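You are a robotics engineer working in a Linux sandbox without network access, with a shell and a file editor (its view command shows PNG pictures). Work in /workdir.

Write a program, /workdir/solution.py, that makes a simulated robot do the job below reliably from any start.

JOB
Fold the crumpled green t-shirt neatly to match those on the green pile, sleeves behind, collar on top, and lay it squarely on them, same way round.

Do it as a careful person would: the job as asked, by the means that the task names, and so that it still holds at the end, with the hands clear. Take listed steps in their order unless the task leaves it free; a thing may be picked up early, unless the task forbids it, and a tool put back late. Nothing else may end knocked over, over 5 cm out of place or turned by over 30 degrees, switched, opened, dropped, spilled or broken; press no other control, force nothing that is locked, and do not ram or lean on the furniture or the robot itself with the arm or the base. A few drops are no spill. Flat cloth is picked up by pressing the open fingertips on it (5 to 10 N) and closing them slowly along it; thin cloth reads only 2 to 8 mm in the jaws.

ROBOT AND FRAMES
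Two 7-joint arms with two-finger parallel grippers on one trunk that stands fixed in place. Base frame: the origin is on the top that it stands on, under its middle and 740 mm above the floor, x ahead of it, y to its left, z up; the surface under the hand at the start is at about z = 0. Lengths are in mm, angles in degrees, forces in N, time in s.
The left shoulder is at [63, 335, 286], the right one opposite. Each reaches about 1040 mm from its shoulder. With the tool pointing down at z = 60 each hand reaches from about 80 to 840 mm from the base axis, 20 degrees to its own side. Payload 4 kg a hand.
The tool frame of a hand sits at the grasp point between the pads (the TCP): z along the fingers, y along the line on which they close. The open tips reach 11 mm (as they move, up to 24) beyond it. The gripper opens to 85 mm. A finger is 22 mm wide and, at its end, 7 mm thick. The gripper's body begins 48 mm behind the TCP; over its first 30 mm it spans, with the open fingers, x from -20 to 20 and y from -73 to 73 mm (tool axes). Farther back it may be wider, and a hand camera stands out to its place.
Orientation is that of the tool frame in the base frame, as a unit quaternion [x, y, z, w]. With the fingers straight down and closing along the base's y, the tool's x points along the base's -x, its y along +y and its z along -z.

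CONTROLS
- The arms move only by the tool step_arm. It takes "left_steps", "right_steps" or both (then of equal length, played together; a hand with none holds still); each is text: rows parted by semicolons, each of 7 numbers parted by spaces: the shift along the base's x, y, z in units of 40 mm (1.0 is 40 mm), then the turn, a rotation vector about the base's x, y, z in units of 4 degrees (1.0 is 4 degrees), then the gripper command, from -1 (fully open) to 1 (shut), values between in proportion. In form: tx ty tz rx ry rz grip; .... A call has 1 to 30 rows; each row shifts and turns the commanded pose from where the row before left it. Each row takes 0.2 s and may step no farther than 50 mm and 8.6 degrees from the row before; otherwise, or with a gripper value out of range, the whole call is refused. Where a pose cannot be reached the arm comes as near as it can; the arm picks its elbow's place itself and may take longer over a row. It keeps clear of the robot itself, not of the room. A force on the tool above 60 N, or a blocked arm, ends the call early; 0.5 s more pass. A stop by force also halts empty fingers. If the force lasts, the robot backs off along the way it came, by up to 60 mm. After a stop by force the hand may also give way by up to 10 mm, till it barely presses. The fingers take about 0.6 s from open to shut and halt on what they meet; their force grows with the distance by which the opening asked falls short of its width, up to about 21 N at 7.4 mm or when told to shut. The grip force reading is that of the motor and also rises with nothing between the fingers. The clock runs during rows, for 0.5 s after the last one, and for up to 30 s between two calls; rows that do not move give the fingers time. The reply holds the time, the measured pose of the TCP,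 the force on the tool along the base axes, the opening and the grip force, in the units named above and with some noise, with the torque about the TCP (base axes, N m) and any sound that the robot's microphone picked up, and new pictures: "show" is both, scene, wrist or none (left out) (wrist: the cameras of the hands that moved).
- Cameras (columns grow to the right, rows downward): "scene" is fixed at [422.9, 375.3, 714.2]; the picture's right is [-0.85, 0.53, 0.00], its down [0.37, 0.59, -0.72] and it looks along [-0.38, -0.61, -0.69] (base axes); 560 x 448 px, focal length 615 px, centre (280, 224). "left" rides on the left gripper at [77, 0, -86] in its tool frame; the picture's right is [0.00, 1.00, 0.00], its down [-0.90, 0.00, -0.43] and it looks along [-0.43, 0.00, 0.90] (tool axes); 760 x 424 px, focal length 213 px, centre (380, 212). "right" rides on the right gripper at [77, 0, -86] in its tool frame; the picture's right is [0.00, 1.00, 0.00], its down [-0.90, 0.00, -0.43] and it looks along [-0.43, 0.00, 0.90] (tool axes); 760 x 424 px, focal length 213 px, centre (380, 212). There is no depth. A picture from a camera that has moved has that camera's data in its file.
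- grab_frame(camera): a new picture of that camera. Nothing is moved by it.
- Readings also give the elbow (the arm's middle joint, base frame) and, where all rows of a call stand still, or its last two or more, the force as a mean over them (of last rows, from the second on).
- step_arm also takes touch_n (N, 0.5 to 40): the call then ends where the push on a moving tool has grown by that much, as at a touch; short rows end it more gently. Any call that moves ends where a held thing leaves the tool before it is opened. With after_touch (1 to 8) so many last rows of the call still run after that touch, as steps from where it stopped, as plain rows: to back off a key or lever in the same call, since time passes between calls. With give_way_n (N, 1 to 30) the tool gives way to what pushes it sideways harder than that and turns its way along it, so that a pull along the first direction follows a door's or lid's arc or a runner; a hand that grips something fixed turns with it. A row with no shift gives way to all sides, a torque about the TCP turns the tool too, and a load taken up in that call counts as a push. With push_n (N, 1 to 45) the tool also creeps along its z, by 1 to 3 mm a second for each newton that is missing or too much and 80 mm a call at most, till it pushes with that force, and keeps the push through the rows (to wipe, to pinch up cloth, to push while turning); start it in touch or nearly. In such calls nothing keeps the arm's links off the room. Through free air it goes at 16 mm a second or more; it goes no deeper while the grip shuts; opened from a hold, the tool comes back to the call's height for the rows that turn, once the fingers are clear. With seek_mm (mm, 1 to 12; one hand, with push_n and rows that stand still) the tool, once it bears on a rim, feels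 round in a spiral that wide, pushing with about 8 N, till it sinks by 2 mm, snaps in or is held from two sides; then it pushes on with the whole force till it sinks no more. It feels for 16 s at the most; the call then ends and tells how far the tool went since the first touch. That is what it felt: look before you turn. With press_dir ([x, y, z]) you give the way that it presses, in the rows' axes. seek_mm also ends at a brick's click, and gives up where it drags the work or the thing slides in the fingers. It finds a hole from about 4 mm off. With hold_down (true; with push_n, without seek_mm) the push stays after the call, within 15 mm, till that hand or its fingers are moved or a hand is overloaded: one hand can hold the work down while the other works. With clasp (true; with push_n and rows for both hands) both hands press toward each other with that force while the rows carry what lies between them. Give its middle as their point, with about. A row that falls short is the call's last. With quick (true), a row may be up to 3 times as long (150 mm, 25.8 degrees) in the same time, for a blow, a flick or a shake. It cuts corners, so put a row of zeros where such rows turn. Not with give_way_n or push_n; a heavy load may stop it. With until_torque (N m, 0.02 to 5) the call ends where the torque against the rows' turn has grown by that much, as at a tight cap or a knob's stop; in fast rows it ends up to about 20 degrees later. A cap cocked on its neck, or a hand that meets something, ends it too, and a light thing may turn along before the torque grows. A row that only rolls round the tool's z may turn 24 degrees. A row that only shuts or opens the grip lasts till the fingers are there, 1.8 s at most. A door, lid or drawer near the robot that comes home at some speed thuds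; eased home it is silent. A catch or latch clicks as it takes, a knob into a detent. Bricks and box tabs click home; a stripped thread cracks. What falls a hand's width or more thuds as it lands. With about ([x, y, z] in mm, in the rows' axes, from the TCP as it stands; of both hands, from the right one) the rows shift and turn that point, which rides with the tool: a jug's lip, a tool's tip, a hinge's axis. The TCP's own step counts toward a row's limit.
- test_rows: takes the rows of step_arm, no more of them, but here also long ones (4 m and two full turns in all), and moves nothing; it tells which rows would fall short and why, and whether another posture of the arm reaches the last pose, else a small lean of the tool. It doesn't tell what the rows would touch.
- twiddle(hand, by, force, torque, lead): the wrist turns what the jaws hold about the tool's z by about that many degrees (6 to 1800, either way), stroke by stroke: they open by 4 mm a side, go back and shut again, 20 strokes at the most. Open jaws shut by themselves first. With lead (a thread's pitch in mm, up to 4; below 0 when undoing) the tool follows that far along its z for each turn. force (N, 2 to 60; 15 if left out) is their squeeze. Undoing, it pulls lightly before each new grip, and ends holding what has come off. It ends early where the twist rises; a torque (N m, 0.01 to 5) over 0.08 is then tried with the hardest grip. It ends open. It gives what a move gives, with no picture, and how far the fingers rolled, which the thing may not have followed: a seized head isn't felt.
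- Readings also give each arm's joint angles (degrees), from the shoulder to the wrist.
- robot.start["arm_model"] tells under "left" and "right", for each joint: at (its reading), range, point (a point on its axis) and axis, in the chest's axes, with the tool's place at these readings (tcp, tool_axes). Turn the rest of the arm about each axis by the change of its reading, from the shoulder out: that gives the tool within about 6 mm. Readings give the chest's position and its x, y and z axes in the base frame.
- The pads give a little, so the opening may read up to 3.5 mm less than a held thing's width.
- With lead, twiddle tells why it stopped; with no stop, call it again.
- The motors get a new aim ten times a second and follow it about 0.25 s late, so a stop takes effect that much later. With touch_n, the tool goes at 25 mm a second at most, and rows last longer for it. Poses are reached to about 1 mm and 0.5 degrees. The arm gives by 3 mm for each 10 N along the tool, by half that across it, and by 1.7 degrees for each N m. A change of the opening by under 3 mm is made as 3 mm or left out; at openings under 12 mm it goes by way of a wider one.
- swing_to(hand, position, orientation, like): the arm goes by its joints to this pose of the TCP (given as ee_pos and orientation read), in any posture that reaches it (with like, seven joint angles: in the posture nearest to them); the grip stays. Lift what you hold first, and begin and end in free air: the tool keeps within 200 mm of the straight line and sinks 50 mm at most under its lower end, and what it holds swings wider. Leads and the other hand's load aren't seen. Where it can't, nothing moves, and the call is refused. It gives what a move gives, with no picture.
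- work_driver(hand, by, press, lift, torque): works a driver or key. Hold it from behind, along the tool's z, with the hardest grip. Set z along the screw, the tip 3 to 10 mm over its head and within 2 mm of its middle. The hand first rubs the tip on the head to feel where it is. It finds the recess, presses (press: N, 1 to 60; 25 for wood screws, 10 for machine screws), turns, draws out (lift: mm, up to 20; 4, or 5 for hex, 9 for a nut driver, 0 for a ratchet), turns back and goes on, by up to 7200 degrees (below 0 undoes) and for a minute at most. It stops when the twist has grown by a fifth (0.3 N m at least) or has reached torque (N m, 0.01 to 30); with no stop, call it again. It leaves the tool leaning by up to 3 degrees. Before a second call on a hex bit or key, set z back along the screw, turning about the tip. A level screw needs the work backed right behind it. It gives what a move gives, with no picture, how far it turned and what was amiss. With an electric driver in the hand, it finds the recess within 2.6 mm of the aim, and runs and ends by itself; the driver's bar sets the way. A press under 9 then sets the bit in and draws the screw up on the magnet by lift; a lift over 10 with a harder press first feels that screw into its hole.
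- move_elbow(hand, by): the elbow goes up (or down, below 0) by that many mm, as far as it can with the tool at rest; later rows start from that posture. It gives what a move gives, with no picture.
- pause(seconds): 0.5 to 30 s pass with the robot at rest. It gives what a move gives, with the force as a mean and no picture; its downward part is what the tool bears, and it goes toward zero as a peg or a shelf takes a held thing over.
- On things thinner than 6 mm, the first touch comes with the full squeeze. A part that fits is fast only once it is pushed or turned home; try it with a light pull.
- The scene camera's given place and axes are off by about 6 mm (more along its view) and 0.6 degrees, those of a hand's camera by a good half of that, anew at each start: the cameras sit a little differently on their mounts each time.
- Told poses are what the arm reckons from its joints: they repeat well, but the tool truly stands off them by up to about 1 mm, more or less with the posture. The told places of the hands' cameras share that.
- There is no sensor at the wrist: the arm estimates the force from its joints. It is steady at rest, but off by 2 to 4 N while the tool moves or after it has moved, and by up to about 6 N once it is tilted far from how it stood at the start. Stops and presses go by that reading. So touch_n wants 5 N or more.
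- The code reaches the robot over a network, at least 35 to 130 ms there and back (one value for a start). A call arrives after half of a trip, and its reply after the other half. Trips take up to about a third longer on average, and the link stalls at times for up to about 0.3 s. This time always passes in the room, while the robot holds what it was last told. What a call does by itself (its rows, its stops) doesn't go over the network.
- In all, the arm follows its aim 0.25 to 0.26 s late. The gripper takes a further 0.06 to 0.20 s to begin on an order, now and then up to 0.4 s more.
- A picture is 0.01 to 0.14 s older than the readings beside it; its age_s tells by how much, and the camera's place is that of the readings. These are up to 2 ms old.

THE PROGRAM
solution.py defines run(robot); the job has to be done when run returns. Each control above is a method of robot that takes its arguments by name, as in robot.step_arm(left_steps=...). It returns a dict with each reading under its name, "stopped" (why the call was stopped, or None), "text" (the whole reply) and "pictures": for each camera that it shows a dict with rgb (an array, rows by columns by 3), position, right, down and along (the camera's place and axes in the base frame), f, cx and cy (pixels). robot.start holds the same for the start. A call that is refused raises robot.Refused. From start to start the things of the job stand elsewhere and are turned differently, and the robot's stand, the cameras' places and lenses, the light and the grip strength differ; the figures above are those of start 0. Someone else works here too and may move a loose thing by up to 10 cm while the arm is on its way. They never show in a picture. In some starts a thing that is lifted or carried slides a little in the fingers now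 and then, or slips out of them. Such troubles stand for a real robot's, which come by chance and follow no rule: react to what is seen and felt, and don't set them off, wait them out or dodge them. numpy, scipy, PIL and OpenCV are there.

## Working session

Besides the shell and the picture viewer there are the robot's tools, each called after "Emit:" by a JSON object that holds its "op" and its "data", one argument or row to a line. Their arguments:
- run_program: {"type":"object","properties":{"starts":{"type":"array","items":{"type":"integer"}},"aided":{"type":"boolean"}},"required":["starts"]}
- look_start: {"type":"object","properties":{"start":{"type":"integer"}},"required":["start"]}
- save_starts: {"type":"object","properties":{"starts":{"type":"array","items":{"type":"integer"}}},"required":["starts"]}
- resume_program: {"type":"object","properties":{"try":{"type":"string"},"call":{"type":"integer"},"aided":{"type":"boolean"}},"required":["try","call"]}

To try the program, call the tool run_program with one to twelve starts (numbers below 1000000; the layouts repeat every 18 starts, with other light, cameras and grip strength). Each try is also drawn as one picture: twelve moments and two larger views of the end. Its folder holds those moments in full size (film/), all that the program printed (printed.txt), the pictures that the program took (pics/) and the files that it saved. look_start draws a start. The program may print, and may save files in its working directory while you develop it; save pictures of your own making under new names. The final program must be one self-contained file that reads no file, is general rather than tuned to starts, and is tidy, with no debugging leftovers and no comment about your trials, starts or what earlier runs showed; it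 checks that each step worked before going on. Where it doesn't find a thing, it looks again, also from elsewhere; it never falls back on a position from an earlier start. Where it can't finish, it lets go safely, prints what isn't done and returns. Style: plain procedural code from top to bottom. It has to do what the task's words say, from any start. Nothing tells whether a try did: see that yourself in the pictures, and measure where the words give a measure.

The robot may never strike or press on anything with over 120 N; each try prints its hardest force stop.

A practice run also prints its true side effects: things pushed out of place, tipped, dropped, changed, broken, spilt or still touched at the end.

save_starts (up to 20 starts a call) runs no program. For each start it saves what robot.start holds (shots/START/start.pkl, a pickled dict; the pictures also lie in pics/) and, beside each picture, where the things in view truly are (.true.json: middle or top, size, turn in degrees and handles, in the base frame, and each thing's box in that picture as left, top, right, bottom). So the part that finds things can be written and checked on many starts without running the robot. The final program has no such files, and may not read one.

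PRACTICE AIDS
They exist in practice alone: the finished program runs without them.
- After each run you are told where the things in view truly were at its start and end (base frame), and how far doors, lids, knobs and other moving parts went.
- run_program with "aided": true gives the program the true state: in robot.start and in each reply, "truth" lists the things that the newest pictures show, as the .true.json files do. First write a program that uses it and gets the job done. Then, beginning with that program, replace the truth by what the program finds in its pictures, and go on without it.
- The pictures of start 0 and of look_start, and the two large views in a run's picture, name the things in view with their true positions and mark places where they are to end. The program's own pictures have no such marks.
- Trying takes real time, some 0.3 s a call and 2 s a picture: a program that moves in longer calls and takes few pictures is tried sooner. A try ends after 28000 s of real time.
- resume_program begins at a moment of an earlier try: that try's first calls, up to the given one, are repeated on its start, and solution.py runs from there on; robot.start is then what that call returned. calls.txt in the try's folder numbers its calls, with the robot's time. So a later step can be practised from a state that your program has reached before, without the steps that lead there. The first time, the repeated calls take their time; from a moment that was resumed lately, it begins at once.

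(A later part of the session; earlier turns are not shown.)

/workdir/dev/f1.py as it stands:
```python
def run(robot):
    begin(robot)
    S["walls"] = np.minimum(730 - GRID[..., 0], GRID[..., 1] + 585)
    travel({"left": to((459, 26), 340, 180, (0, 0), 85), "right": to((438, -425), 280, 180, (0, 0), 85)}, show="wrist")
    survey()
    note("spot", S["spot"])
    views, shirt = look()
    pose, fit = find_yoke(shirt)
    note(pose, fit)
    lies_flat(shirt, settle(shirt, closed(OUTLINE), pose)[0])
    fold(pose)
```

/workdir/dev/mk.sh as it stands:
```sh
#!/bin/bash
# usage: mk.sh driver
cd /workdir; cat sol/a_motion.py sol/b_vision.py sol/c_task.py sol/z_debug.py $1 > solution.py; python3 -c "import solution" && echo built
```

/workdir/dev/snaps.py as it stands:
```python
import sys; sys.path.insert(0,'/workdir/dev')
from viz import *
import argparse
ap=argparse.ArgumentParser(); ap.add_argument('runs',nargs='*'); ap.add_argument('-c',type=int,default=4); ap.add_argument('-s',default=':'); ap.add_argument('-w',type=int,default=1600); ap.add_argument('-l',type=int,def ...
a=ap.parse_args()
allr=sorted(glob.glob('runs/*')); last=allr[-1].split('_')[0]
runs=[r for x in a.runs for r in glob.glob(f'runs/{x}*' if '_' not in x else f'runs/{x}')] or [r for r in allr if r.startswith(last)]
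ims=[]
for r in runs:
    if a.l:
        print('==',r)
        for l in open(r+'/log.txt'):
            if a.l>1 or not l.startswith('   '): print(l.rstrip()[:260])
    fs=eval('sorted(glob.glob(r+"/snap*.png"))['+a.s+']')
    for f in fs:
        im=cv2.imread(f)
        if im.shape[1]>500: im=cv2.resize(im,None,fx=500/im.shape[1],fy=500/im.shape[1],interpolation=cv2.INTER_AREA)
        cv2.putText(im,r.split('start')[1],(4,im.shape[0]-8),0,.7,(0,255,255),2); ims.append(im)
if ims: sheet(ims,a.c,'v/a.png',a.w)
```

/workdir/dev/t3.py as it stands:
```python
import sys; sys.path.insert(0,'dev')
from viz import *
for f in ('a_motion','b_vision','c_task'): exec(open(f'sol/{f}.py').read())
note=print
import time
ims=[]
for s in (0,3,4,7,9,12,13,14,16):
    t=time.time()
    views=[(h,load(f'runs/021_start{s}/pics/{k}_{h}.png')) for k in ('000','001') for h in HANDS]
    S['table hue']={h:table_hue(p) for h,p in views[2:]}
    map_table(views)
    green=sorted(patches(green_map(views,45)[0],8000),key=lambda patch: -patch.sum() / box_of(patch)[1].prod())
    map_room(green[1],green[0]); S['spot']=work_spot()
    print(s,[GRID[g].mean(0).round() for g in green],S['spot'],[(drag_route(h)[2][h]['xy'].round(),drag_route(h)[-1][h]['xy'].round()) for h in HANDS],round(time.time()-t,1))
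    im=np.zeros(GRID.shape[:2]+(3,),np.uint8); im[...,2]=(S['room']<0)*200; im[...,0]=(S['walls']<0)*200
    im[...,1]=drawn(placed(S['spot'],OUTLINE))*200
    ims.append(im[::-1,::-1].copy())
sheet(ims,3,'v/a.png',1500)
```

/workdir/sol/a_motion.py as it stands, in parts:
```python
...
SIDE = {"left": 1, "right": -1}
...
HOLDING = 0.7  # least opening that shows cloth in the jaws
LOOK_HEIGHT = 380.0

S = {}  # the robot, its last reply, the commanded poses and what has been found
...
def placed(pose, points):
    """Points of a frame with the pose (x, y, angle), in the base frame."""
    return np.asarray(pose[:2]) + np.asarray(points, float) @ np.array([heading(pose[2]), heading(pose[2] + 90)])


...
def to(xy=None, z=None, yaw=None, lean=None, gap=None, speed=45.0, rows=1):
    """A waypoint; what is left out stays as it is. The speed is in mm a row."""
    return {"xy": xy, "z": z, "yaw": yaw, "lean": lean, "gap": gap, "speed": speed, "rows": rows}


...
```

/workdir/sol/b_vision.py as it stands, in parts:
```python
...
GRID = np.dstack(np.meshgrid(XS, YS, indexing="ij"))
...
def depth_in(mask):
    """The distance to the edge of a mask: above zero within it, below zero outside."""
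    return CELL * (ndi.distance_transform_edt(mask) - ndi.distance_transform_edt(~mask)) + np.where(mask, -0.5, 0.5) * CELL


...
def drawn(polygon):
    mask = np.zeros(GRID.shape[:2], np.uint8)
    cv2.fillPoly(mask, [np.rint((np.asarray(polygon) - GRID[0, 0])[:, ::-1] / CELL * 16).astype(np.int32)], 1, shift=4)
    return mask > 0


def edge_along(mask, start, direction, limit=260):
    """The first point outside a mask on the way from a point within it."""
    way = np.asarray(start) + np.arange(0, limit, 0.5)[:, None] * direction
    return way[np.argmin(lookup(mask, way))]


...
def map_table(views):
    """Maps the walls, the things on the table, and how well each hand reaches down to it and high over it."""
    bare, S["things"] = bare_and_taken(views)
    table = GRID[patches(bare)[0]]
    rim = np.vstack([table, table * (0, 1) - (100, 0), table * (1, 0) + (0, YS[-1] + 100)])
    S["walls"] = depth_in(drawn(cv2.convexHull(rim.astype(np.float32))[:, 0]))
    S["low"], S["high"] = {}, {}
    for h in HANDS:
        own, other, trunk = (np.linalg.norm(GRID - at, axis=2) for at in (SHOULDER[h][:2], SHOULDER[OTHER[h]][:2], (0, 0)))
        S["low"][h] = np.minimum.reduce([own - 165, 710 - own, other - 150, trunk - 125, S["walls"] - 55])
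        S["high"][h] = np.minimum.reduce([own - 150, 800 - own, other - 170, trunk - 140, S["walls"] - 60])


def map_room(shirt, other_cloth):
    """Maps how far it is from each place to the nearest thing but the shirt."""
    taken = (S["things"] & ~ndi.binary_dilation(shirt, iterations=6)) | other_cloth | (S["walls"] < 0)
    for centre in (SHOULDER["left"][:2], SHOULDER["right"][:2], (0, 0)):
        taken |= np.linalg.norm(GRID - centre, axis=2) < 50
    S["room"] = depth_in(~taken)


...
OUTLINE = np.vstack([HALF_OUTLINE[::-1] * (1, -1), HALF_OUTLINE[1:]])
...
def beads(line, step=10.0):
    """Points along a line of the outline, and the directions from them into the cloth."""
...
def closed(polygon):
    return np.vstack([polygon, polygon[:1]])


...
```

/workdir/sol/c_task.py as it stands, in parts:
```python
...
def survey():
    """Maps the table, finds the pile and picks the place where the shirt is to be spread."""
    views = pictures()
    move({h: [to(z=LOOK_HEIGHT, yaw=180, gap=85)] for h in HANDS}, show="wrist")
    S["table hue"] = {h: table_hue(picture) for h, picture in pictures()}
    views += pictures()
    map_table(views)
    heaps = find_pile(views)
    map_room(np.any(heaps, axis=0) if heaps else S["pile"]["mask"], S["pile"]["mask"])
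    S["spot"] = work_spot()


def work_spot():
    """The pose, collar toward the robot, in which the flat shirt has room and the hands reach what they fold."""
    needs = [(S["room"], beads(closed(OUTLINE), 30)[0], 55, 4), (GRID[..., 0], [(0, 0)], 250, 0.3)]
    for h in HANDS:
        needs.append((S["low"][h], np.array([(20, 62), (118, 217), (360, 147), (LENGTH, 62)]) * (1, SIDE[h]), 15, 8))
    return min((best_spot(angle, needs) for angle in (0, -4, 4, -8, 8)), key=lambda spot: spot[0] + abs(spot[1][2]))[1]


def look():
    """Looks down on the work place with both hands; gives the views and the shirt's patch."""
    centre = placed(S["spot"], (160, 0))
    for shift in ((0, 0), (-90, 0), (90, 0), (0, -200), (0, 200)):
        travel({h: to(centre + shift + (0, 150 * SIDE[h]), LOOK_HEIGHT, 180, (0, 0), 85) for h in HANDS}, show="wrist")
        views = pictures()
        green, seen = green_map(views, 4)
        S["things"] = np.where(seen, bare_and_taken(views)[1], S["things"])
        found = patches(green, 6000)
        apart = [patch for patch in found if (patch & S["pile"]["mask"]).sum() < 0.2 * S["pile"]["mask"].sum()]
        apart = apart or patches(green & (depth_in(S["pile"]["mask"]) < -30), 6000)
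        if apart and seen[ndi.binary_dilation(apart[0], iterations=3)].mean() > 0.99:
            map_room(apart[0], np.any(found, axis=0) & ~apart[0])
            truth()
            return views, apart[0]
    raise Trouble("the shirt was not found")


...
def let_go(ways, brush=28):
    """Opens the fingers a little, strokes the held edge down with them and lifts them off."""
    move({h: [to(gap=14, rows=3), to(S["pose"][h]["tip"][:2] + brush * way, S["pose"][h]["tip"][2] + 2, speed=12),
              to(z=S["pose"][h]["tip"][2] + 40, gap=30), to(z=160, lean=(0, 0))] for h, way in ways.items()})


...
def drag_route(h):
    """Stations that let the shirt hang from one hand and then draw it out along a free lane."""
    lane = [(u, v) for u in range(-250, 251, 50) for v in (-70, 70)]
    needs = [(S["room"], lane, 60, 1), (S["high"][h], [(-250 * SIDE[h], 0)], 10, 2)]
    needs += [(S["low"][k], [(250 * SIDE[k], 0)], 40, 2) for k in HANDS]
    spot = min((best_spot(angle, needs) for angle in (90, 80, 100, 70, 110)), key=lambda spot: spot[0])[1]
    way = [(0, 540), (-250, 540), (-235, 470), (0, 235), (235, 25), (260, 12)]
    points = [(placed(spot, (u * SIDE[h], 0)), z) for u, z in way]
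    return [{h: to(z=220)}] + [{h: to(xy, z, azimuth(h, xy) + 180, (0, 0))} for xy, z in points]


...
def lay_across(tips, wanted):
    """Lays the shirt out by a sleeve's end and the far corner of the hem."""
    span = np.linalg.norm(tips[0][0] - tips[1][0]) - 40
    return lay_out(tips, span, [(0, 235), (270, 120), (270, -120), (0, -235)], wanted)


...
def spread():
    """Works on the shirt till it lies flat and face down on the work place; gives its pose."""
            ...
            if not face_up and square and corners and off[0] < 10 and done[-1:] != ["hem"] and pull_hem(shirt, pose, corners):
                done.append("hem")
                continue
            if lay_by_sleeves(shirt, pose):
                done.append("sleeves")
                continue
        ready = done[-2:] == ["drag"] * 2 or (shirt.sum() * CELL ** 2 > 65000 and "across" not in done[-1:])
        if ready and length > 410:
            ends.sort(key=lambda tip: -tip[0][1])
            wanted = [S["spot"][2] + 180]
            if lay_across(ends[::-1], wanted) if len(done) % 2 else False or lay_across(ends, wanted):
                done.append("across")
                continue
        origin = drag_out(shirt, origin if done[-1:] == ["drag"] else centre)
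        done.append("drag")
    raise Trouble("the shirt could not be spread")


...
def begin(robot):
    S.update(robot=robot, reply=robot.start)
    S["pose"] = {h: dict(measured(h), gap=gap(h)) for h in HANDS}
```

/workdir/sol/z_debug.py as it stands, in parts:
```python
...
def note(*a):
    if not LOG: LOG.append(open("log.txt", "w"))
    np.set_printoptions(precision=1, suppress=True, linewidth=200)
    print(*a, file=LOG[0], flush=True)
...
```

View /workdir/v/a.png

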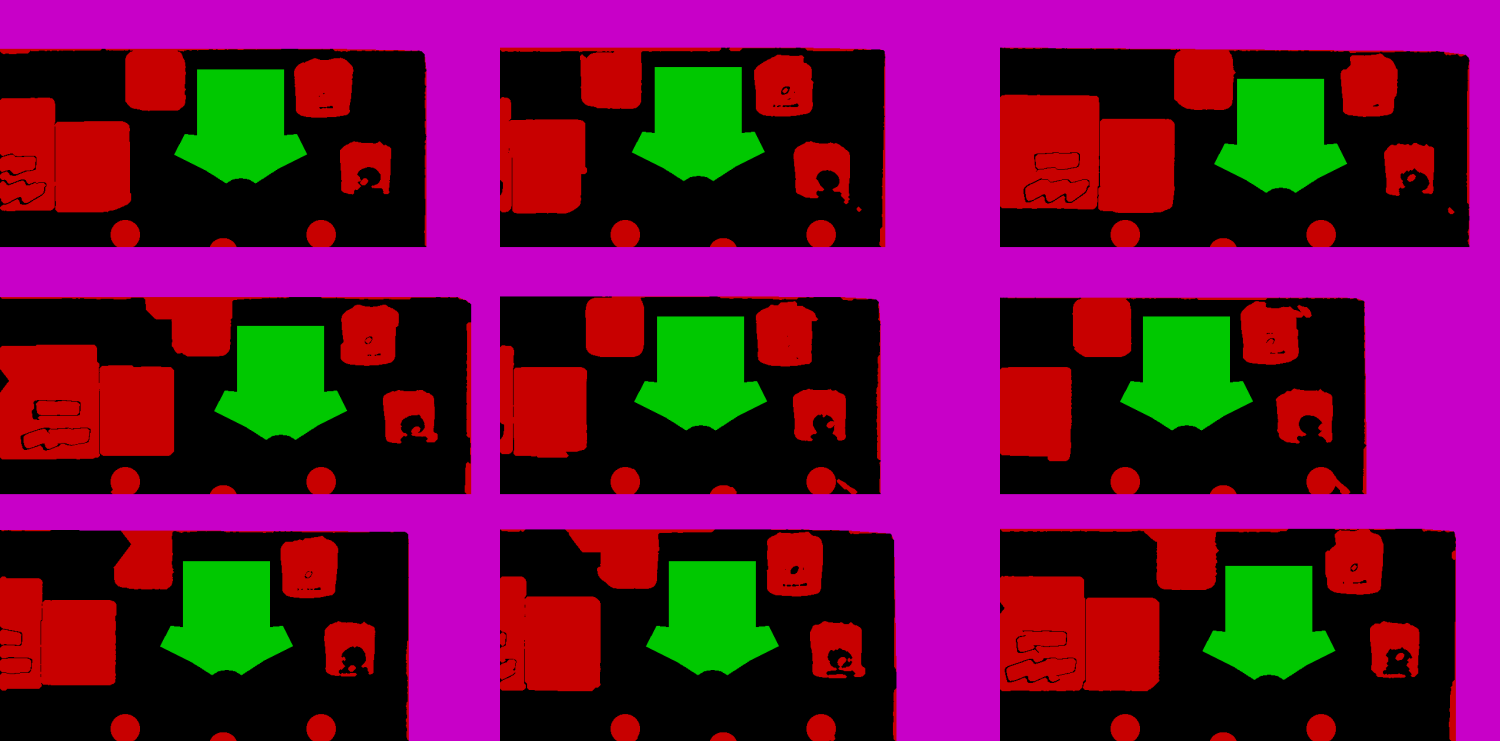

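```bash
cd /workdir; python3 - <<'E'
s=open('sol/c_task.py').read()
s=s.replace('''* (1, SIDE[h]), 15, 8))''','''* (1, SIDE[h]), 5, 2))''')
s=s.replace('''beads(closed(OUTLINE), 30)[0], 55, 4), (GRID[..., 0], [(0, 0)], 250, 0.3)]''','''beads(closed(OUTLINE), 30)[0], 60, 6), (GRID[..., 0], [(0, 0)], 240, 0.3)]''')
s=s.replace('''(S["high"][h], [(-250 * SIDE[h], 0)], 10, 2)]''','''(S["high"][h], [(-250 * SIDE[h], 0)], 10, 2), (GRID[..., 0], lane, 300, 0.02)]''')
s=s.replace('''map_room(np.any(heaps, axis=0) if heaps else S["pile"]["mask"], S["pile"]["mask"])''','''map_room(heaps[0] if heaps else S["pile"]["mask"], [S["pile"]["mask"]])''')
s=s.replace('''map_room(apart[0], np.any(found, axis=0) & ~apart[0])''','''map_room(apart[0], [S["pile"]["mask"]] + [patch for patch in found if not (patch & apart[0]).any()])''')
open('sol/c_task.py','w').write(s)
s=open('sol/b_vision.py').read()
s=s.replace('''| other_cloth | (S["walls"] < 0)
''','''| (S["walls"] < 0)
    for patch in other_cloth:
        taken |= hull(GRID[patch])
''')
s=s.replace('''depth_in(drawn(cv2.convexHull(rim.astype(np.float32))[:, 0]))''','''depth_in(hull(rim))''')
s=s.replace('''def edge_along(''','''def hull(points):
    return drawn(cv2.convexHull(points.astype(np.float32))[:, 0])


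def edge_along(''')
open('sol/b_vision.py','w').write(s)
E
sed -i 's/map_room(green\[1\],green\[0\])/map_room(green[1],[green[0]])/' dev/t3.py; python3 dev/t3.py; dev/mk.sh dev/f1.py
```

```text
0 [array([ 299., -481.]), array([ 298., -152.])] [236. -60.   0.] [(array([ 348., -238.]), array([348., 272.])), (array([348., 262.]), array([ 348., -248.]))] 0.9
3 [array([ 289., -332.]), array([267.,  -1.])] [236.  84.   0.] [(array([356., -94.]), array([356., 416.])), (array([348., 398.]), array([ 348., -112.]))] 0.8
4 [array([ 297., -629.]), array([ 210., -281.])] [ 212. -212.    0.] [(array([ 348., -398.]), array([348., 112.])), (array([348., 102.]), array([ 348., -408.]))] 0.9
7 [array([ 292., -631.]), array([ 234., -286.])] [ 212. -204.    0.] [(array([ 348., -390.]), array([348., 120.])), (array([348., 110.]), array([ 348., -400.]))] 0.9
9 [array([ 298., -325.]), array([250.,  64.])] [236.  76.   0.] [(array([356., -94.]), array([356., 416.])), (array([348., 398.]), array([ 348., -112.]))] 0.8
12 [array([ 294., -273.]), array([217.,  25.])] [236. 124.   0.] [(array([356., -46.]), array([356., 464.])), (array([340., 406.]), array([ 340., -104.]))] 0.8
13 [array([ 345., -425.]), array([ 335., -102.])] [236. -12.   0.] [(array([ 372., -278.]), array([372., 232.])), (array([372., 222.]), array([ 372., -288.]))] 0.9
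14 [array([ 336., -384.]), array([301., -42.])] [236.  36.   0.] [(array([ 372., -238.]), array([372., 272.])), (array([372., 262.]), array([ 372., -248.]))] 0.8
16 [array([ 342., -580.]), array([ 330., -218.])] [ 228. -164.    0.] [(array([ 372., -390.]), array([372., 120.])), (array([372.,  62.]), array([ 372., -448.]))] 0.9
built
```

Emit:
{"op": "resume_program", "data": {
  "try": "011_start2",
  "call": 41,
  "aided": true
}}

```text
start 2: the program ran to its end; ended at 243 s after 34 calls; force stops 0; side effects: none; picture: runs/023_start2/film.png
truly, at the start (base frame, mm): green t-shirt middle [335.0, -83.0, 22.0], its own corners (two of the hem, then the upper outer ends) [[295.0, -144.0, 17.0], [288.0, -113.0, 2.0], [347.0, -110.0, 1.0], [252.0, -1.0, 1.0]], the middle of its top edge [363.0, -57.0, 4.0], 23% lying open; folded purple t-shirt middle [604.0, -246.0, 30.0], turned -89.0 degrees; folded purple t-shirt middle [610.0, -252.0, 10.0], turned -91.0 degrees; folded green t-shirt middle [334.0, -382.0, 51.0], turned -90.0 degrees; folded green t-shirt middle [329.0, -381.0, 30.0], turned -89.0 degrees; folded green t-shirt middle [335.0, -387.0, 10.0], turned -91.0 degrees; peg basket middle [625.0, 310.0, 25.0], turned -90.0 degrees
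truly, at the end (base frame, mm): green t-shirt middle [455.0, 31.0, 7.0], its own corners (two of the hem, then the upper outer ends) [[656.0, 106.0, 12.0], [639.0, -33.0, 18.0], [374.0, 54.0, 8.0], [370.0, -21.0, 20.0]], the middle of its top edge [277.0, 22.0, 2.0], 57% lying open; folded purple t-shirt middle [604.0, -246.0, 30.0], turned -89.0 degrees
```

```bash
cd /workdir; python3 dev/snaps.py -l 2 -c 3 -s 1:
```

```text
== runs/023_start2
   #1 [4s t=141.8] l [459.  26. 341.] y180 l[ 0. -0.] g85.2 F[0. 0. 1.] j3 -30 j7 -47 | r [ 438. -425.  281.] y180 l[ 0. -0.] g85.2 F[ 1. -0.  0.] j3 2 j7 14 |
   #2 [6s t=143.7] l [459.  26. 380.] y180 l[ 0. -0.] g85.2 F[-1. -1.  1.] j3 -29 j7 -46 | r [ 438. -426.  380.] y180 l[ 0. -0.] g85.2 F[ 1.  0. -0.] j3 2 j7 15 |
   #3 [9s t=147.2] l [442. 333. 300.] y180 l[ 0. -0.] g85.2 F[-2.  0.  0.] j3 -20 j7 -3 | r [ 296. -336.  240.] y180 l[ 0. -0.] g85.2 F[ 1. -2.  0.] j3 -5 j7 3 |
   #4 [10s t=148.2] l [442. 333. 300.] y180 l[ 0. -0.] g85.2 F[-2.  0.  0.] j3 -20 j7 -3 | r [ 295. -427.  240.] y180 l[0. 0.] g85.2 F[0. 1. 1.] j3 8 j7 22 |
print height 56 0.9831415810243599
pile 56 (array([ 329., -384., -180.]), array([200., 178.]))
spot [244.  44.   0.]
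   #5 [13s t=152.1] l [403. 195. 381.] y180 l[ 0. -0.] g85.2 F[-0. -1.  1.] j3 -28 j7 -26 | r [ 403. -107.  380.] y180 l[ 0. -0.] g85.2 F[-0. -0.  0.] j3 -21 j7 -38 |
   truth [[640, 178, 2], [630, -81, 2], [379, -192, 6], [349, 238, 17]] neck [275.0, 21.0, 2.0] open 0.96 top 22.0
[257.   22.9   3.9] 1.0
flat? [214. 224.] 0.959 [258.9  24.6   3.5] [244.  44.   0.]
   #6 [14s t=153.6] l [403. 195. 381.] y180 l[ 0. -0.] g85.2 F[-0. -1.  1.] j3 -28 j7 -26 | r [ 403. -107.  380.] y180 l[ 0. -0.] g85.2 F[ 0. -1.  0.] j3 -21 j7 -38 |
   truth [[640, 178, 2], [630, -81, 2], [379, -192, 6], [349, 238, 17]] neck [275.0, 21.0, 2.0] open 0.96 top 22.0
CHECK spreading [258.7  23.7   3.8] 0.98 0.959
fold_over {'right': (array([ 391.3, -191.5]), np.float64(93.81068192232917))} 49.75
   #7 [16s t=156.3] l [440. 333. 301.] y180 l[ 0. -0.] g85.2 F[-0.  0. -0.] j3 -23 j7 -4 | r [ 390. -187.  109.] y184 l[-0.  3.] g27.2 F[ 1. -0.  1.] j3 -19 j7 -26 |
   #8 [16s t=157.2] l [441. 334. 301.] y180 l[ 0. -0.] g85.2 F[-1. -1. -0.] j3 -23 j7 -4 | r [ 390. -186.   29.] y184 l[-0.  3.] g27.2 F[ 0. -0.  0.] j3 -14 j7 -30 |
   #9 [19s t=159.0] l [441. 334. 301.] y180 l[ 0. -0.] g85.2 F[-1. -1. -0.] j3 -23 j7 -4 | r [ 391. -186.    2.] y184 l[0. 3.] g27.6 F[-0. -0.  9.] j3 -12 j7 -30 |
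   #10 [27s t=161.5] l [441. 334. 301.] y180 l[ 0. -0.] g85.2 F[-1. -1. -0.] j3 -23 j7 -4 | r [ 389. -175.   15.] y184 l[-0.  3.] g3.2 F[ 1. -1. -1.] j3 -13 j7 -31 |
   #11 [39s t=165.3] l [441. 334. 301.] y180 l[ 0. -0.] g85.2 F[-1. -1. -0.] j3 -23 j7 -4 | r [375.  55.  13.] y184 l[  2. -32.] g2.8 F[ 0. -0.  2.] j3 -3 j7 -65 |
   #12 [43s t=168.1] l [441. 334. 301.] y180 l[ 0. -0.] g85.2 F[-1. -1. -0.] j3 -23 j7 -4 | r [372.  83. 160.] y184 l[ 0. -0.] g29.6 F[ 0.  0. -0.] j3 -12 j7 -55 |
   #13 [45s t=170.4] l [404. 195. 381.] y180 l[ 0. -0.] g85.2 F[1. 1. 0.] j3 -30 j7 -26 | r [ 404. -107.  380.] y180 l[0. 0.] g84.8 F[ 0. -2. -0.] j3 -9 j7 -35 |
   truth [[640, 178, 2], [632, -45, 23], [367, 58, 11], [349, 238, 17]] neck [275.0, 22.0, 2.0] open 0.78 top 29.0
CHECK the sleeve [258.8  22.7   3.2] 0.63 0.778
fold_over {'right': (array([623. , -59.3]), np.float64(93.81068192232917))} 8.170151425035499
   #14 [48s t=176.2] l [441. 333. 302.] y180 l[ 0. -0.] g85.2 F[-2.  1. -1.] j3 -21 j7 -3 | r [622. -54. 109.] y364 l[-0.  2.] g27.2 F[ 1. -0.  0.] j3 -42 j7 140 |
   #15 [49s t=177.1] l [441. 333. 302.] y180 l[ 0. -0.] g85.2 F[-2.  0. -0.] j3 -21 j7 -3 | r [622. -54.  29.] y364 l[-0.  3.] g27.2 F[-0. -0.  1.] j3 -40 j7 138 |
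   #16 [54s t=178.9] l [441. 333. 302.] y180 l[ 0. -0.] g85.2 F[-2.  0. -0.] j3 -21 j7 -3 | r [623. -53.   3.] y364 l[-0.  3.] g27.2 F[-1.  1.  9.] j3 -39 j7 138 |
   #17 [63s t=181.4] l [441. 333. 302.] y180 l[ 0. -0.] g85.2 F[-2.  0. -1.] j3 -21 j7 -3 | r [621. -43.  14.] y364 l[-0.  3.] g3.6 F[ 1. -0.  0.] j3 -39 j7 138 |
   #18 [69s t=183.2] l [441. 333. 302.] y180 l[ 0. -0.] g85.2 F[-2.  0. -1.] j3 -21 j7 -3 | r [621. -45.  13.] y364 l[  5. -30.] g3.2 F[1. 0. 2.] j3 -23 j7 133 |
   #19 [76s t=186.7] l [441. 333. 302.] y180 l[ 0. -0.] g85.2 F[-2.  0. -0.] j3 -21 j7 -3 | r [619. -16. 158.] y364 l[ 0. -0.] g29.6 F[ 0. -0.  1.] j3 -39 j7 140 |
   #20 [79s t=192.8] l [404. 195. 381.] y180 l[ 0. -0.] g85.2 F[-0. -0.  1.] j3 -28 j7 -26 | r [ 404. -106.  380.] y180 l[ 0. -0.] g85.2 F[ 1. -2.  0.] j3 -8 j7 -35 |
   truth [[645, 180, 2], [639, -33, 19], [372, 57, 11], [353, 236, 17]] neck [276.0, 22.0, 2.0] open 0.77 top 23.0
CHECK a side fold [262.7  22.6   2.7] 0.99 0.97
fold_over {'left': (array([370.5, 241.4]), np.float64(272.7013250171186))} 49.75
   #21 [82s t=196.2] l [371. 236. 111.] y183 l[ 0. -3.] g27.6 F[-0. -0.  1.] j3 -25 j7 -27 | r [ 441. -332.  300.] y180 l[ 0. -0.] g85.2 F[ 1. -1. -0.] j3 4 j7 1 |
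   #22 [83s t=197.1] l [370. 236.  30.] y183 l[ 0. -3.] g27.6 F[-0. -0.  0.] j3 -18 j7 -34 | r [ 441. -332.  300.] y180 l[ 0. -0.] g85.2 F[ 1. -1. -0.] j3 4 j7 1 |
   #23 [86s t=198.9] l [372. 237.   1.] y183 l[ 0. -3.] g27.6 F[0. 1. 5.] j3 -13 j7 -36 | r [ 441. -332.  300.] y180 l[ 0. -0.] g85.2 F[ 1. -1. -0.] j3 4 j7 1 |
   #24 [93s t=201.4] l [371. 225.  16.] y183 l[ 0. -3.] g2.8 F[-1. -1.  0.] j3 -15 j7 -36 | r [ 441. -332.  300.] y180 l[ 0. -0.] g85.2 F[ 1. -1. -0.] j3 4 j7 1 |
   #25 [104s t=205.0] l [382.  14.  15.] y183 l[-1. 32.] g2.8 F[-1. -2.  0.] j3 -7 j7 -71 | r [ 441. -332.  300.] y180 l[ 0. -0.] g85.2 F[ 1. -1. -0.] j3 4 j7 1 |
   #26 [124s t=212.8] l [383. -13. 161.] y182 l[ 0. -0.] g30.4 F[-2. -0.  0.] j3 -18 j7 -58 | r [ 441. -332.  300.] y180 l[ 0. -0.] g85.2 F[ 1. -1. -0.] j3 4 j7 1 |
   #27 [127s t=215.8] l [405. 194. 380.] y180 l[ 0. -0.] g84.8 F[ 0. -1. -0.] j3 -14 j7 -23 | r [ 404. -105.  380.] y180 l[ 0. -0.] g85.2 F[ 1. -1.  0.] j3 -8 j7 -35 |
   truth [[650, 126, 21], [639, -34, 19], [374, 54, 8], [369, -21, 20]] neck [277.0, 22.0, 2.0] open 0.58 top 28.0
CHECK the sleeve [262.6  20.3   2.4] 0.59 0.739
fold_over {'left': (array([615.2, 147.3]), np.float64(272.7013250171186))} 7.511174483645192
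   #28 [130s t=221.9] l [616. 143. 110.] y3 l[ 0. -2.] g27.2 F[-1.  0.  1.] j3 -43 j7 138 | r [ 441. -332.  301.] y180 l[ 0. -0.] g85.2 F[ 1. -0. -0.] j3 3 j7 1 |
   #29 [132s t=222.9] l [617. 143.  31.] y3 l[ 0. -2.] g27.2 F[-1.  0.  0.] j3 -40 j7 135 | r [ 441. -332.  301.] y180 l[ 0. -0.] g85.2 F[ 1. -0. -0.] j3 3 j7 1 |
   #30 [136s t=224.7] l [617. 142.   3.] y3 l[ 0. -2.] g27.2 F[-0.  0.  5.] j3 -39 j7 135 | r [ 441. -332.  301.] y180 l[ 0. -0.] g85.2 F[ 1. -0. -0.] j3 3 j7 1 |
   #31 [144s t=227.2] l [617. 131.  16.] y3 l[-0. -2.] g3.2 F[-0.  0. -1.] j3 -40 j7 135 | r [ 441. -332.  301.] y180 l[ 0. -0.] g85.2 F[ 1. -0. -0.] j3 3 j7 1 |
   #32 [150s t=229.0] l [617. 131.  15.] y2 l[-2. 32.] g3.2 F[-3. -1. -1.] j3 -24 j7 129 | r [ 441. -332.  301.] y180 l[ 0. -0.] g85.2 F[ 1. -0. -0.] j3 3 j7 1 |
   #33 [169s t=237.5] l [618. 103. 159.] y3 l[-0.  0.] g30.4 F[-0. -1.  0.] j3 -40 j7 137 | r [ 441. -332.  301.] y180 l[ 0. -0.] g85.2 F[ 1. -0. -0.] j3 3 j7 1 |
   #34 [173s t=243.4] l [405. 195. 379.] y180 l[0. 0.] g84.8 F[-1. -0. -0.] j3 -11 j7 -23 | r [ 404. -106.  380.] y180 l[ 0. -0.] g85.2 F[ 0. -0. -1.] j3 -9 j7 -35 |
   truth [[656, 106, 12], [639, -33, 18], [374, 54, 8], [370, -21, 20]] neck [277.0, 22.0, 2.0] open 0.57 top 25.0
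CHECK a side fold [264.   17.6   4.3] 0.98 0.952
```

View /workdir/v/a.png

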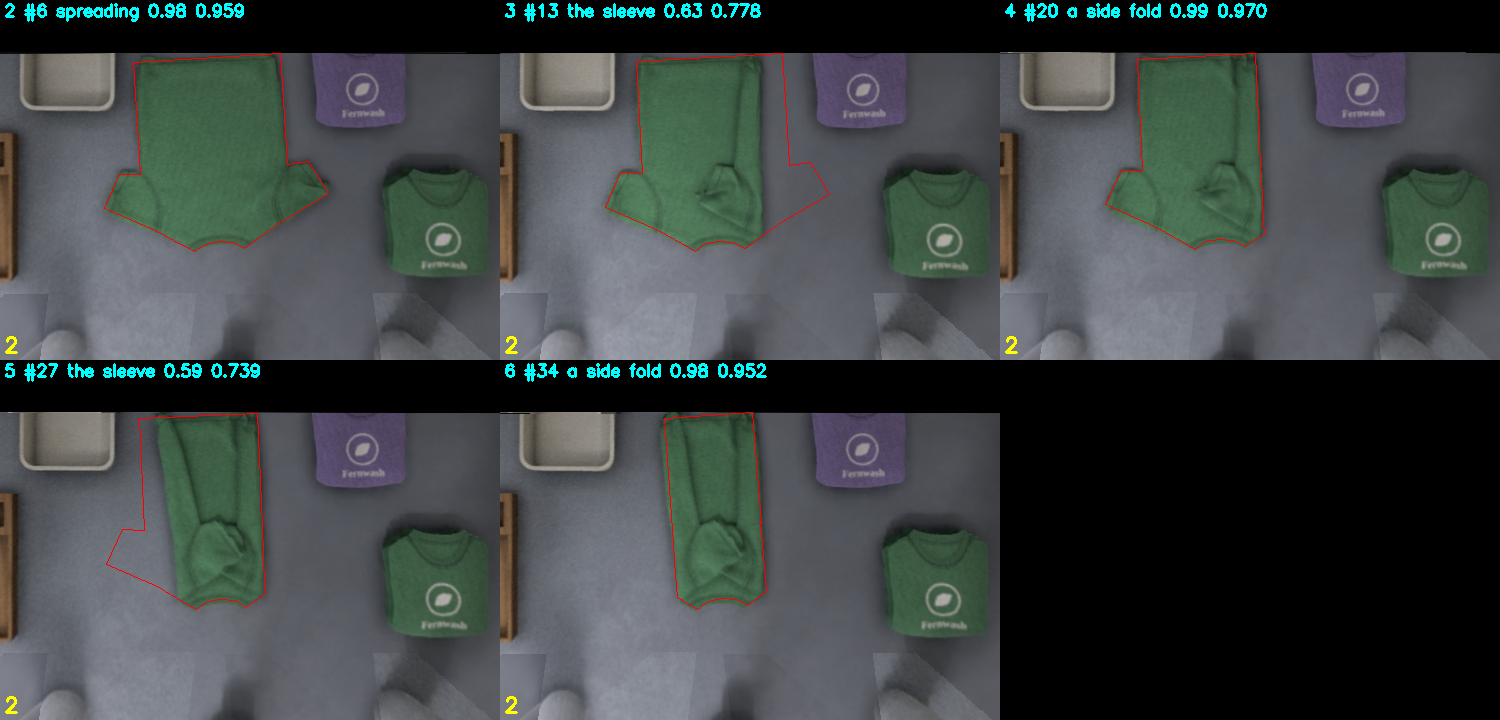

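```bash
cd /workdir; python3 - <<'E'
s=open('sol/c_task.py').read()
s=s.replace('''            ends.sort(key=lambda tip: -tip[0][1])
            wanted = [S["spot"][2] + 180]
            if lay_across(ends[::-1], wanted) if len(done) % 2 else False or lay_across(ends, wanted):
''','''            ends.sort(key=lambda tip: tip[0][1])
            if any(lay_across(tips, [S["spot"][2] + 180]) for tips in (ends, ends[::-1])):
''')
s=s.replace("centre = placed(S[\"spot\"], (160, 0))","centre = placed(S[\"spot\"], (195, 0))")
s=s.replace("{h: [to(gap=14, rows=3), to(","{h: [to(S[\"pose\"][h][\"tip\"][:2] + 3 * way, gap=14, rows=3), to(")
open('sol/c_task.py','w').write(s)
s=open('sol/a_motion.py').read()
s=s.replace("LOOK_HEIGHT = 380.0","LOOK_HEIGHT = 400.0")
open('sol/a_motion.py','w').write(s)
E
cat > dev/f2.py <<'E'
def run(robot):
    begin(robot)
    survey()
    note("spot", S["spot"])
    try:
        pose = spread()
        note("FLAT", pose)
    except Trouble as e:
        note("TROUBLE", e)
        S["reply"] = robot.step_arm(left_steps="0 0 0 0 0 0 " + str(1 - S["pose"]["left"]["gap"] / 42.6), show="both")
E
dev/mk.sh dev/f2.py
```

```text
built
```

Emit:
{"op": "run_program", "data": {
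  "starts": [0,4,12,14],
  "aided": true
}}

```text
start 0: the program ran to its end; ended at 216 s after 68 calls; force stops 0; side effects: tee is still touched; picture: runs/024_start0/film.png
truly, at the start (base frame, mm): green t-shirt middle [295.0, -144.0, 22.0], its own corners (two of the hem, then the upper outer ends) [[233.0, -182.0, 17.0], [240.0, -151.0, 2.0], [294.0, -173.0, 1.0], [255.0, -35.0, 1.0]], the middle of its top edge [331.0, -133.0, 4.0], 23% lying open; folded green t-shirt middle [284.0, -482.0, 51.0], turned -90.0 degrees; folded green t-shirt middle [279.0, -481.0, 30.0], turned -89.0 degrees; folded green t-shirt middle [285.0, -487.0, 10.0], turned -91.0 degrees; folded purple t-shirt middle [554.0, -346.0, 30.0], turned -89.0 degrees; folded purple t-shirt middle [560.0, -352.0, 10.0], turned -91.0 degrees; peg basket middle [575.0, 210.0, 25.0], turned -90.0 degrees
truly, at the end (base frame, mm): green t-shirt middle [126.0, -36.0, 104.0], its own corners (two of the hem, then the upper outer ends) [[110.0, 121.0, 9.0], [12.0, -80.0, 2.0], [47.0, -222.0, 218.0], [270.0, 118.0, 205.0]], the middle of its top edge [198.0, -89.0, 112.0], 48% lying open; guest tray middle [305.0, 430.0, 13.0], turned -90.0 degrees; peg basket middle [575.0, 210.0, 25.0], turned -90.0 degrees; folded green t-shirt middle [284.0, -482.0, 51.0], turned -90.0 degrees; folded green t-shirt middle [279.0, -481.0, 30.0], turned -89.0 degrees; folded green t-shirt middle [285.0, -487.0, 10.0], turned -91.0 degrees

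start 4: the program ran to its end; ended at 120 s after 40 calls; force stops 0; side effects: tee is still touched; picture: runs/024_start4/film.png
truly, at the start (base frame, mm): green t-shirt middle [207.0, -274.0, 22.0], its own corners (two of the hem, then the upper outer ends) [[143.0, -309.0, 17.0], [152.0, -278.0, 2.0], [205.0, -303.0, 1.0], [174.0, -163.0, 1.0]], the middle of its top edge [245.0, -265.0, 4.0], 23% lying open; folded green t-shirt middle [284.0, -632.0, 51.0], turned -90.0 degrees; folded green t-shirt middle [279.0, -631.0, 30.0], turned -89.0 degrees; folded green t-shirt middle [285.0, -637.0, 10.0], turned -91.0 degrees; folded purple t-shirt middle [554.0, -496.0, 30.0], turned -89.0 degrees; folded purple t-shirt middle [560.0, -502.0, 10.0], turned -91.0 degrees; peg basket middle [575.0, 60.0, 25.0], turned -90.0 degrees
truly, at the end (base frame, mm): green t-shirt middle [182.0, -82.0, 132.0], its own corners (two of the hem, then the upper outer ends) [[228.0, 72.0, 2.0], [58.0, -116.0, 2.0], [39.0, -239.0, 238.0], [341.0, 41.0, 236.0]], the middle of its top edge [226.0, -131.0, 143.0], 41% lying open; guest tray middle [305.0, 280.0, 13.0], turned -90.0 degrees; peg basket middle [575.0, 60.0, 25.0], turned -90.0 degrees

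start 12: the program crashed; ended at 9 s after 3 calls; force stops 0; side effects: none; picture: runs/024_start12/film.png
truly, at the start (base frame, mm): green t-shirt middle [209.0, 19.0, 22.0], its own corners (two of the hem, then the upper outer ends) [[149.0, -22.0, 17.0], [155.0, 10.0, 2.0], [210.0, -10.0, 1.0], [165.0, 127.0, 1.0]], the middle of its top edge [245.0, 31.0, 4.0], 24% lying open; folded purple t-shirt middle [554.0, -146.0, 30.0], turned -89.0 degrees; peg basket middle [575.0, 410.0, 25.0], turned -90.0 degrees; folded purple t-shirt middle [560.0, -152.0, 10.0], turned -91.0 degrees; folded green t-shirt middle [284.0, -282.0, 51.0], turned -90.0 degrees; folded green t-shirt middle [279.0, -281.0, 30.0], turned -89.0 degrees; folded green t-shirt middle [285.0, -287.0, 10.0], turned -91.0 degrees; guest tray middle [305.0, 630.0, 13.0], turned -90.0 degrees
truly, at the end (base frame, mm): green t-shirt middle [209.0, 19.0, 22.0], its own corners (two of the hem, then the upper outer ends) [[149.0, -22.0, 17.0], [155.0, 10.0, 2.0], [210.0, -10.0, 1.0], [165.0, 127.0, 1.0]], the middle of its top edge [245.0, 31.0, 4.0], 24% lying open; folded green t-shirt middle [284.0, -282.0, 51.0], turned -90.0 degrees; folded green t-shirt middle [279.0, -281.0, 30.0], turned -89.0 degrees; folded green t-shirt middle [285.0, -287.0, 10.0], turned -91.0 degrees; peg basket middle [575.0, 410.0, 25.0], turned -90.0 degrees; guest tray middle [305.0, 630.0, 13.0], turned -90.0 degrees; folded purple t-shirt middle [554.0, -146.0, 30.0], turned -89.0 degrees; folded purple t-shirt middle [560.0, -152.0, 10.0], turned -91.0 degrees
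Traceback (most recent call last):
  File "solution.py", line 985, in run
    survey()
    ~~~~~~^^
  File "solution.py", line 597, in survey
    heaps = find_pile(views)
  File "solution.py", line 583, in find_pile
    pile = measure_pile(GRID[patch].mean(axis=0))
  File "solution.py", line 570, in measure_pile
    move({h: [to(centre + (-40, -45))]}, show="wrist")
    ~~~~^^^^^^^^^^^^^^^^^^^^^^^^^^^^^^^^^^^^^^^^^^^^^^
  File "solution.py", line 211, in move
    raise Trouble(S["reply"]["stopped"] or "a pose was out of reach")
<run_path>.Trouble: stopped in row 2 (right hand): the arm was blocked (upper arm on something outside); the commanded pose is now the measured one

start 14: the program ran to its end; ended at 243 s after 82 calls; force stops 0; side effects: tee is still touched; picture: runs/024_start14/film.png
truly, at the start (base frame, mm): green t-shirt middle [300.0, -38.0, 22.0], its own corners (two of the hem, then the upper outer ends) [[262.0, -100.0, 17.0], [254.0, -68.0, 2.0], [313.0, -64.0, 1.0], [216.0, 42.0, 1.0]], the middle of its top edge [328.0, -12.0, 4.0], 23% lying open; folded green t-shirt middle [334.0, -382.0, 51.0], turned -90.0 degrees; folded purple t-shirt middle [604.0, -246.0, 30.0], turned -89.0 degrees; folded green t-shirt middle [329.0, -381.0, 30.0], turned -89.0 degrees; folded purple t-shirt middle [610.0, -252.0, 10.0], turned -91.0 degrees; folded green t-shirt middle [335.0, -387.0, 10.0], turned -91.0 degrees; peg basket middle [625.0, 310.0, 25.0], turned -90.0 degrees; guest tray middle [355.0, 530.0, 13.0], turned -90.0 degrees
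truly, at the end (base frame, mm): green t-shirt middle [309.0, -101.0, 300.0], its own corners (two of the hem, then the upper outer ends) [[108.0, -95.0, 384.0], [264.0, -86.0, 172.0], [495.0, -160.0, 367.0], [246.0, -43.0, 183.0]], the middle of its top edge [434.0, -113.0, 303.0], 29% lying open; folded purple t-shirt middle [604.0, -246.0, 30.0], turned -89.0 degrees; folded purple t-shirt middle [610.0, -252.0, 10.0], turned -91.0 degrees; folded green t-shirt middle [334.0, -382.0, 51.0], turned -90.0 degrees
```

```bash
cd /workdir; python3 dev/snaps.py -l 1 -c 6 -s 1: -w 1800
```

```text
== runs/024_start0
print height 55 0.9782056804045792
pile 55 (array([ 284.7, -485. , -177.5]), array([196.6, 177.9]))
spot [228. -60.   0.]
SPREAD [] fit 0.31 [235.5  -8.  248.2] up False length 225 area 26216
drag_out right (array([ 398.7, -182.3]), 176.40985159746504) 49.75
SPREAD ['drag'] fit 0.66 [438.8 -58.9 183.9] up True length 420 area 50544
drag_out left (array([318.2, 154.4]), -90.47940335620622) 49.75
SPREAD ['drag', 'drag'] fit 0.59 [419.5  50.6 171.8] up True length 433 area 44024
lay_out [404.  60. 195.] 0 48
SPREAD ['drag', 'drag', 'across'] fit 0.51 [264.7   1.7  22.6] up False length 432 area 54600
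drag_out right (array([ 442.6, -158.2]), 92.96978433056731) 49.75
SPREAD ['drag', 'drag', 'across', 'drag'] fit 0.57 [248.3 -39.2 358.5] up False length 351 area 36688
drag_out left (array([314.4,  86.7]), -80.35395567146074) 49.75
SHORT {'left': array([315.,  81.,  -1.])} ["stopped in row 6 (left hand): the force on the tool changed by as much as was asked; the commanded pose now lies on the row's line, as far along as the tool got"]
SPREAD ['drag', 'drag', 'across', 'drag', 'drag'] fit 0.5 [425.3  45.7 169.8] up True length 411 area 44936
lay_out [428.  -4. 180.] 1 50
SPREAD ['drag', 'drag', 'across', 'drag', 'drag', 'across'] fit 0.57 [481.7  22.1 193.9] up True length 453 area 100004
drag_out right (array([ 433.3, -214.6]), 114.45225055655467) 49.75
SPREAD ['drag', 'drag', 'across', 'drag', 'drag', 'across', 'drag'] fit 0.93 [457.6 -38.2 181.5] up True length 457 area 57540
lay_out [ 300. -156.   75.] 0 -24
lay_out [228. 204. 285.] 4 -23
lay_out [ 316. -164.   90.] 0 -6
lay_out [220. 164. 270.] 3 -57
lay_out [ 292. -108.  105.] 0 -51
lay_out [292. 108. 255.] 0 -51
lay_out [284. -36. 120.] 0 -57
lay_out [276.  20. 240.] 0 -55
lay_out [308. -60. 225.] 0 -53
lay_out [ 340. -156.  150.] 0 12
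SHORT {'left': array([348., 180.,  -1.]), 'right': array([ 352., -263.,   -1.])} ["stopped in row 6 (left hand): the force on the tool changed by as much as was asked; the commanded pose now lies on the row's line, as far along as the tool got"]
SHORT {'left': array([442.,  21.,  10.]), 'right': array([ 238., -333.,   10.])} ["right hand out of reach, approached as far as the arm can: row 1 (row 1: the arm would meet the robot's body; short by 25.0 mm and 0.0 degrees)"]
TROUBLE a pose was out of reach
== runs/024_start12
SHORT {'right': array([ 254., -319.,  240.])} ['the right upper arm leant on something, up to 58 N', 'hardest press of base, trunk or arm so far: 56 N', 'stops so far: 1', 'stopped in row 2 (right hand): the arm was blocked (upper arm on something outside); th
== runs/024_start14
print height 58 0.9841818172923522
pile 58 (array([ 330., -383., -180.]), array([194., 176.]))
spot [236.  36.   0.]
SPREAD [] fit 0.34 [427.2 -64.8 212.2] up False length 230 area 26156
drag_out right (array([402.8, -31.8]), -160.26918415900855) 49.75
SPREAD ['drag'] fit 0.6 [271.7 -36.3 351.9] up False length 379 area 50204
drag_out left (array([437.3, 146.8]), -116.26999581545259) 49.75
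SPREAD ['drag', 'drag'] fit 0.49 [313.9 249.2 335.3] up True length 382 area 47012
drag_out right (array([364.8, -52.7]), 101.6821387075816) 49.75
SPREAD ['drag', 'drag', 'drag'] fit 0.62 [449.6 -32.  175.7] up False length 411 area 39844
lay_out [436.  -4. 180.] 0 50
SPREAD ['drag', 'drag', 'drag', 'across'] fit 0.46 [ 274.  -119.2   41.1] up False length 442 area 67856
drag_out left (array([449. , 194.9]), -133.0096013168279) 49.75
SPREAD ['drag', 'drag', 'drag', 'across', 'drag'] fit 0.53 [460.8 113.6 178. ] up False length 432 area 40620
drag_out right (array([325.9, -88.7]), 87.09968231358651) 49.75
SPREAD ['drag', 'drag', 'drag', 'across', 'drag', 'drag'] fit 0.68 [493.5   0.8 178.9] up True length 409 area 56532
drag_out left (array([372.2, 198.4]), -102.10982418447837) 49.75
SHORT {'left': array([371., 193.,  -1.])} ["stopped in row 6 (left hand): the force on the tool changed by as much as was asked; the commanded pose now lies on the row's line, as far along as the tool got"]
SPREAD ['drag', 'drag', 'drag', 'across', 'drag', 'drag', 'drag'] fit 0.63 [481.7 121.3 178.5] up True length 347 area 42260
drag_out right (array([385. , -10.8]), 97.61725331404723) 49.75
SPREAD ['drag', 'drag', 'drag', 'across', 'drag', 'drag', 'drag', 'drag'] fit 0.65 [475.5 -96.5 163.2] up True length 408 area 56088
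drag_out left (array([321.3, 185. ]), -78.71453804768734) 49.75
SHORT {'left': array([322., 179.,  -1.])} ["stopped in row 6 (left hand): the force on the tool changed by as much as was asked; the commanded pose now lies on the row's line, as far along as the tool got"]
SPREAD ['drag', 'drag', 'drag', 'across', 'drag', 'drag', 'drag', 'drag', 'drag'] fit 0.72 [473.2 115.8 178.9] up False length 403 area 46820
lay_out [332. -60.  75.] 0 -59
lay_out [204. 204. 285.] 0 -25
lay_out [300. 164. 270.] 0 10
SHORT {'left': array([114., 164.,  10.]), 'right': array([486., 164.,  10.])} ['left hand out of reach, approached as far as the arm can: row 22 (row 22: the arm would meet the other arm; short by 14.0 mm and 2.0 degrees)']
TROUBLE a pose was out of reach
== runs/024_start4
print height 52 0.9788530144246305
pile 52 (array([ 278.3, -636.4, -178.5]), array([195.7, 176.7]))
spot [ 212. -212.    0.]
SPREAD [] fit 0.32 [ 266.8 -225.7  215.9] up False length 222 area 26936
drag_out right (array([ 155.3, -158.5]), -77.56903486819925) 48.18272181546138
MISSED NIP ['right']
SHORT {'right': array([ 161., -184.,   17.])} ['stopped in row 10 (right hand): the held thing left the tool; the commanded pose is now the measured one']
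MISSED NIP ['right']
SHORT {'right': array([ 158., -172.,    0.])} ["stopped in row 5 (right hand): the force on the tool changed by as much as was asked; the commanded pose now lies on the row's line, as far along as the tool got"]
SPREAD ['drag'] fit 0.51 [ 390.7 -398.6  136. ] up False length 362 area 38308
drag_out right (array([310.4, -63.3]), -91.15985792849023) 49.75
SPREAD ['drag', 'drag'] fit 0.76 [ 240.8 -202.3   -1. ] up False length 445 area 52072
lay_out [ 220. -228.    0.] 0 49
SPREAD ['drag', 'drag', 'sleeves'] fit 0.91 [ 441.2 -336.   140.5] up True length 445 area 75836
lay_out [ 212. -212.   75.] 0 -42
lay_out [ 308. -164.   90.] 1 -7
lay_out [ 412. -108.  270.] 4 -74
lay_out [276.  20. 240.] 0 -55
lay_out [ 364. -268.  135.] 0 8
SHORT {'left': array([ 508., -124.,   10.]), 'right': array([ 220., -412.,   10.])} ["right hand out of reach, approached as far as the arm can: row 28 (row 28: the arm would meet the robot's body; short by 14.0 mm and 0.0 degrees)"]
TROUBLE a pose was out of reach
```

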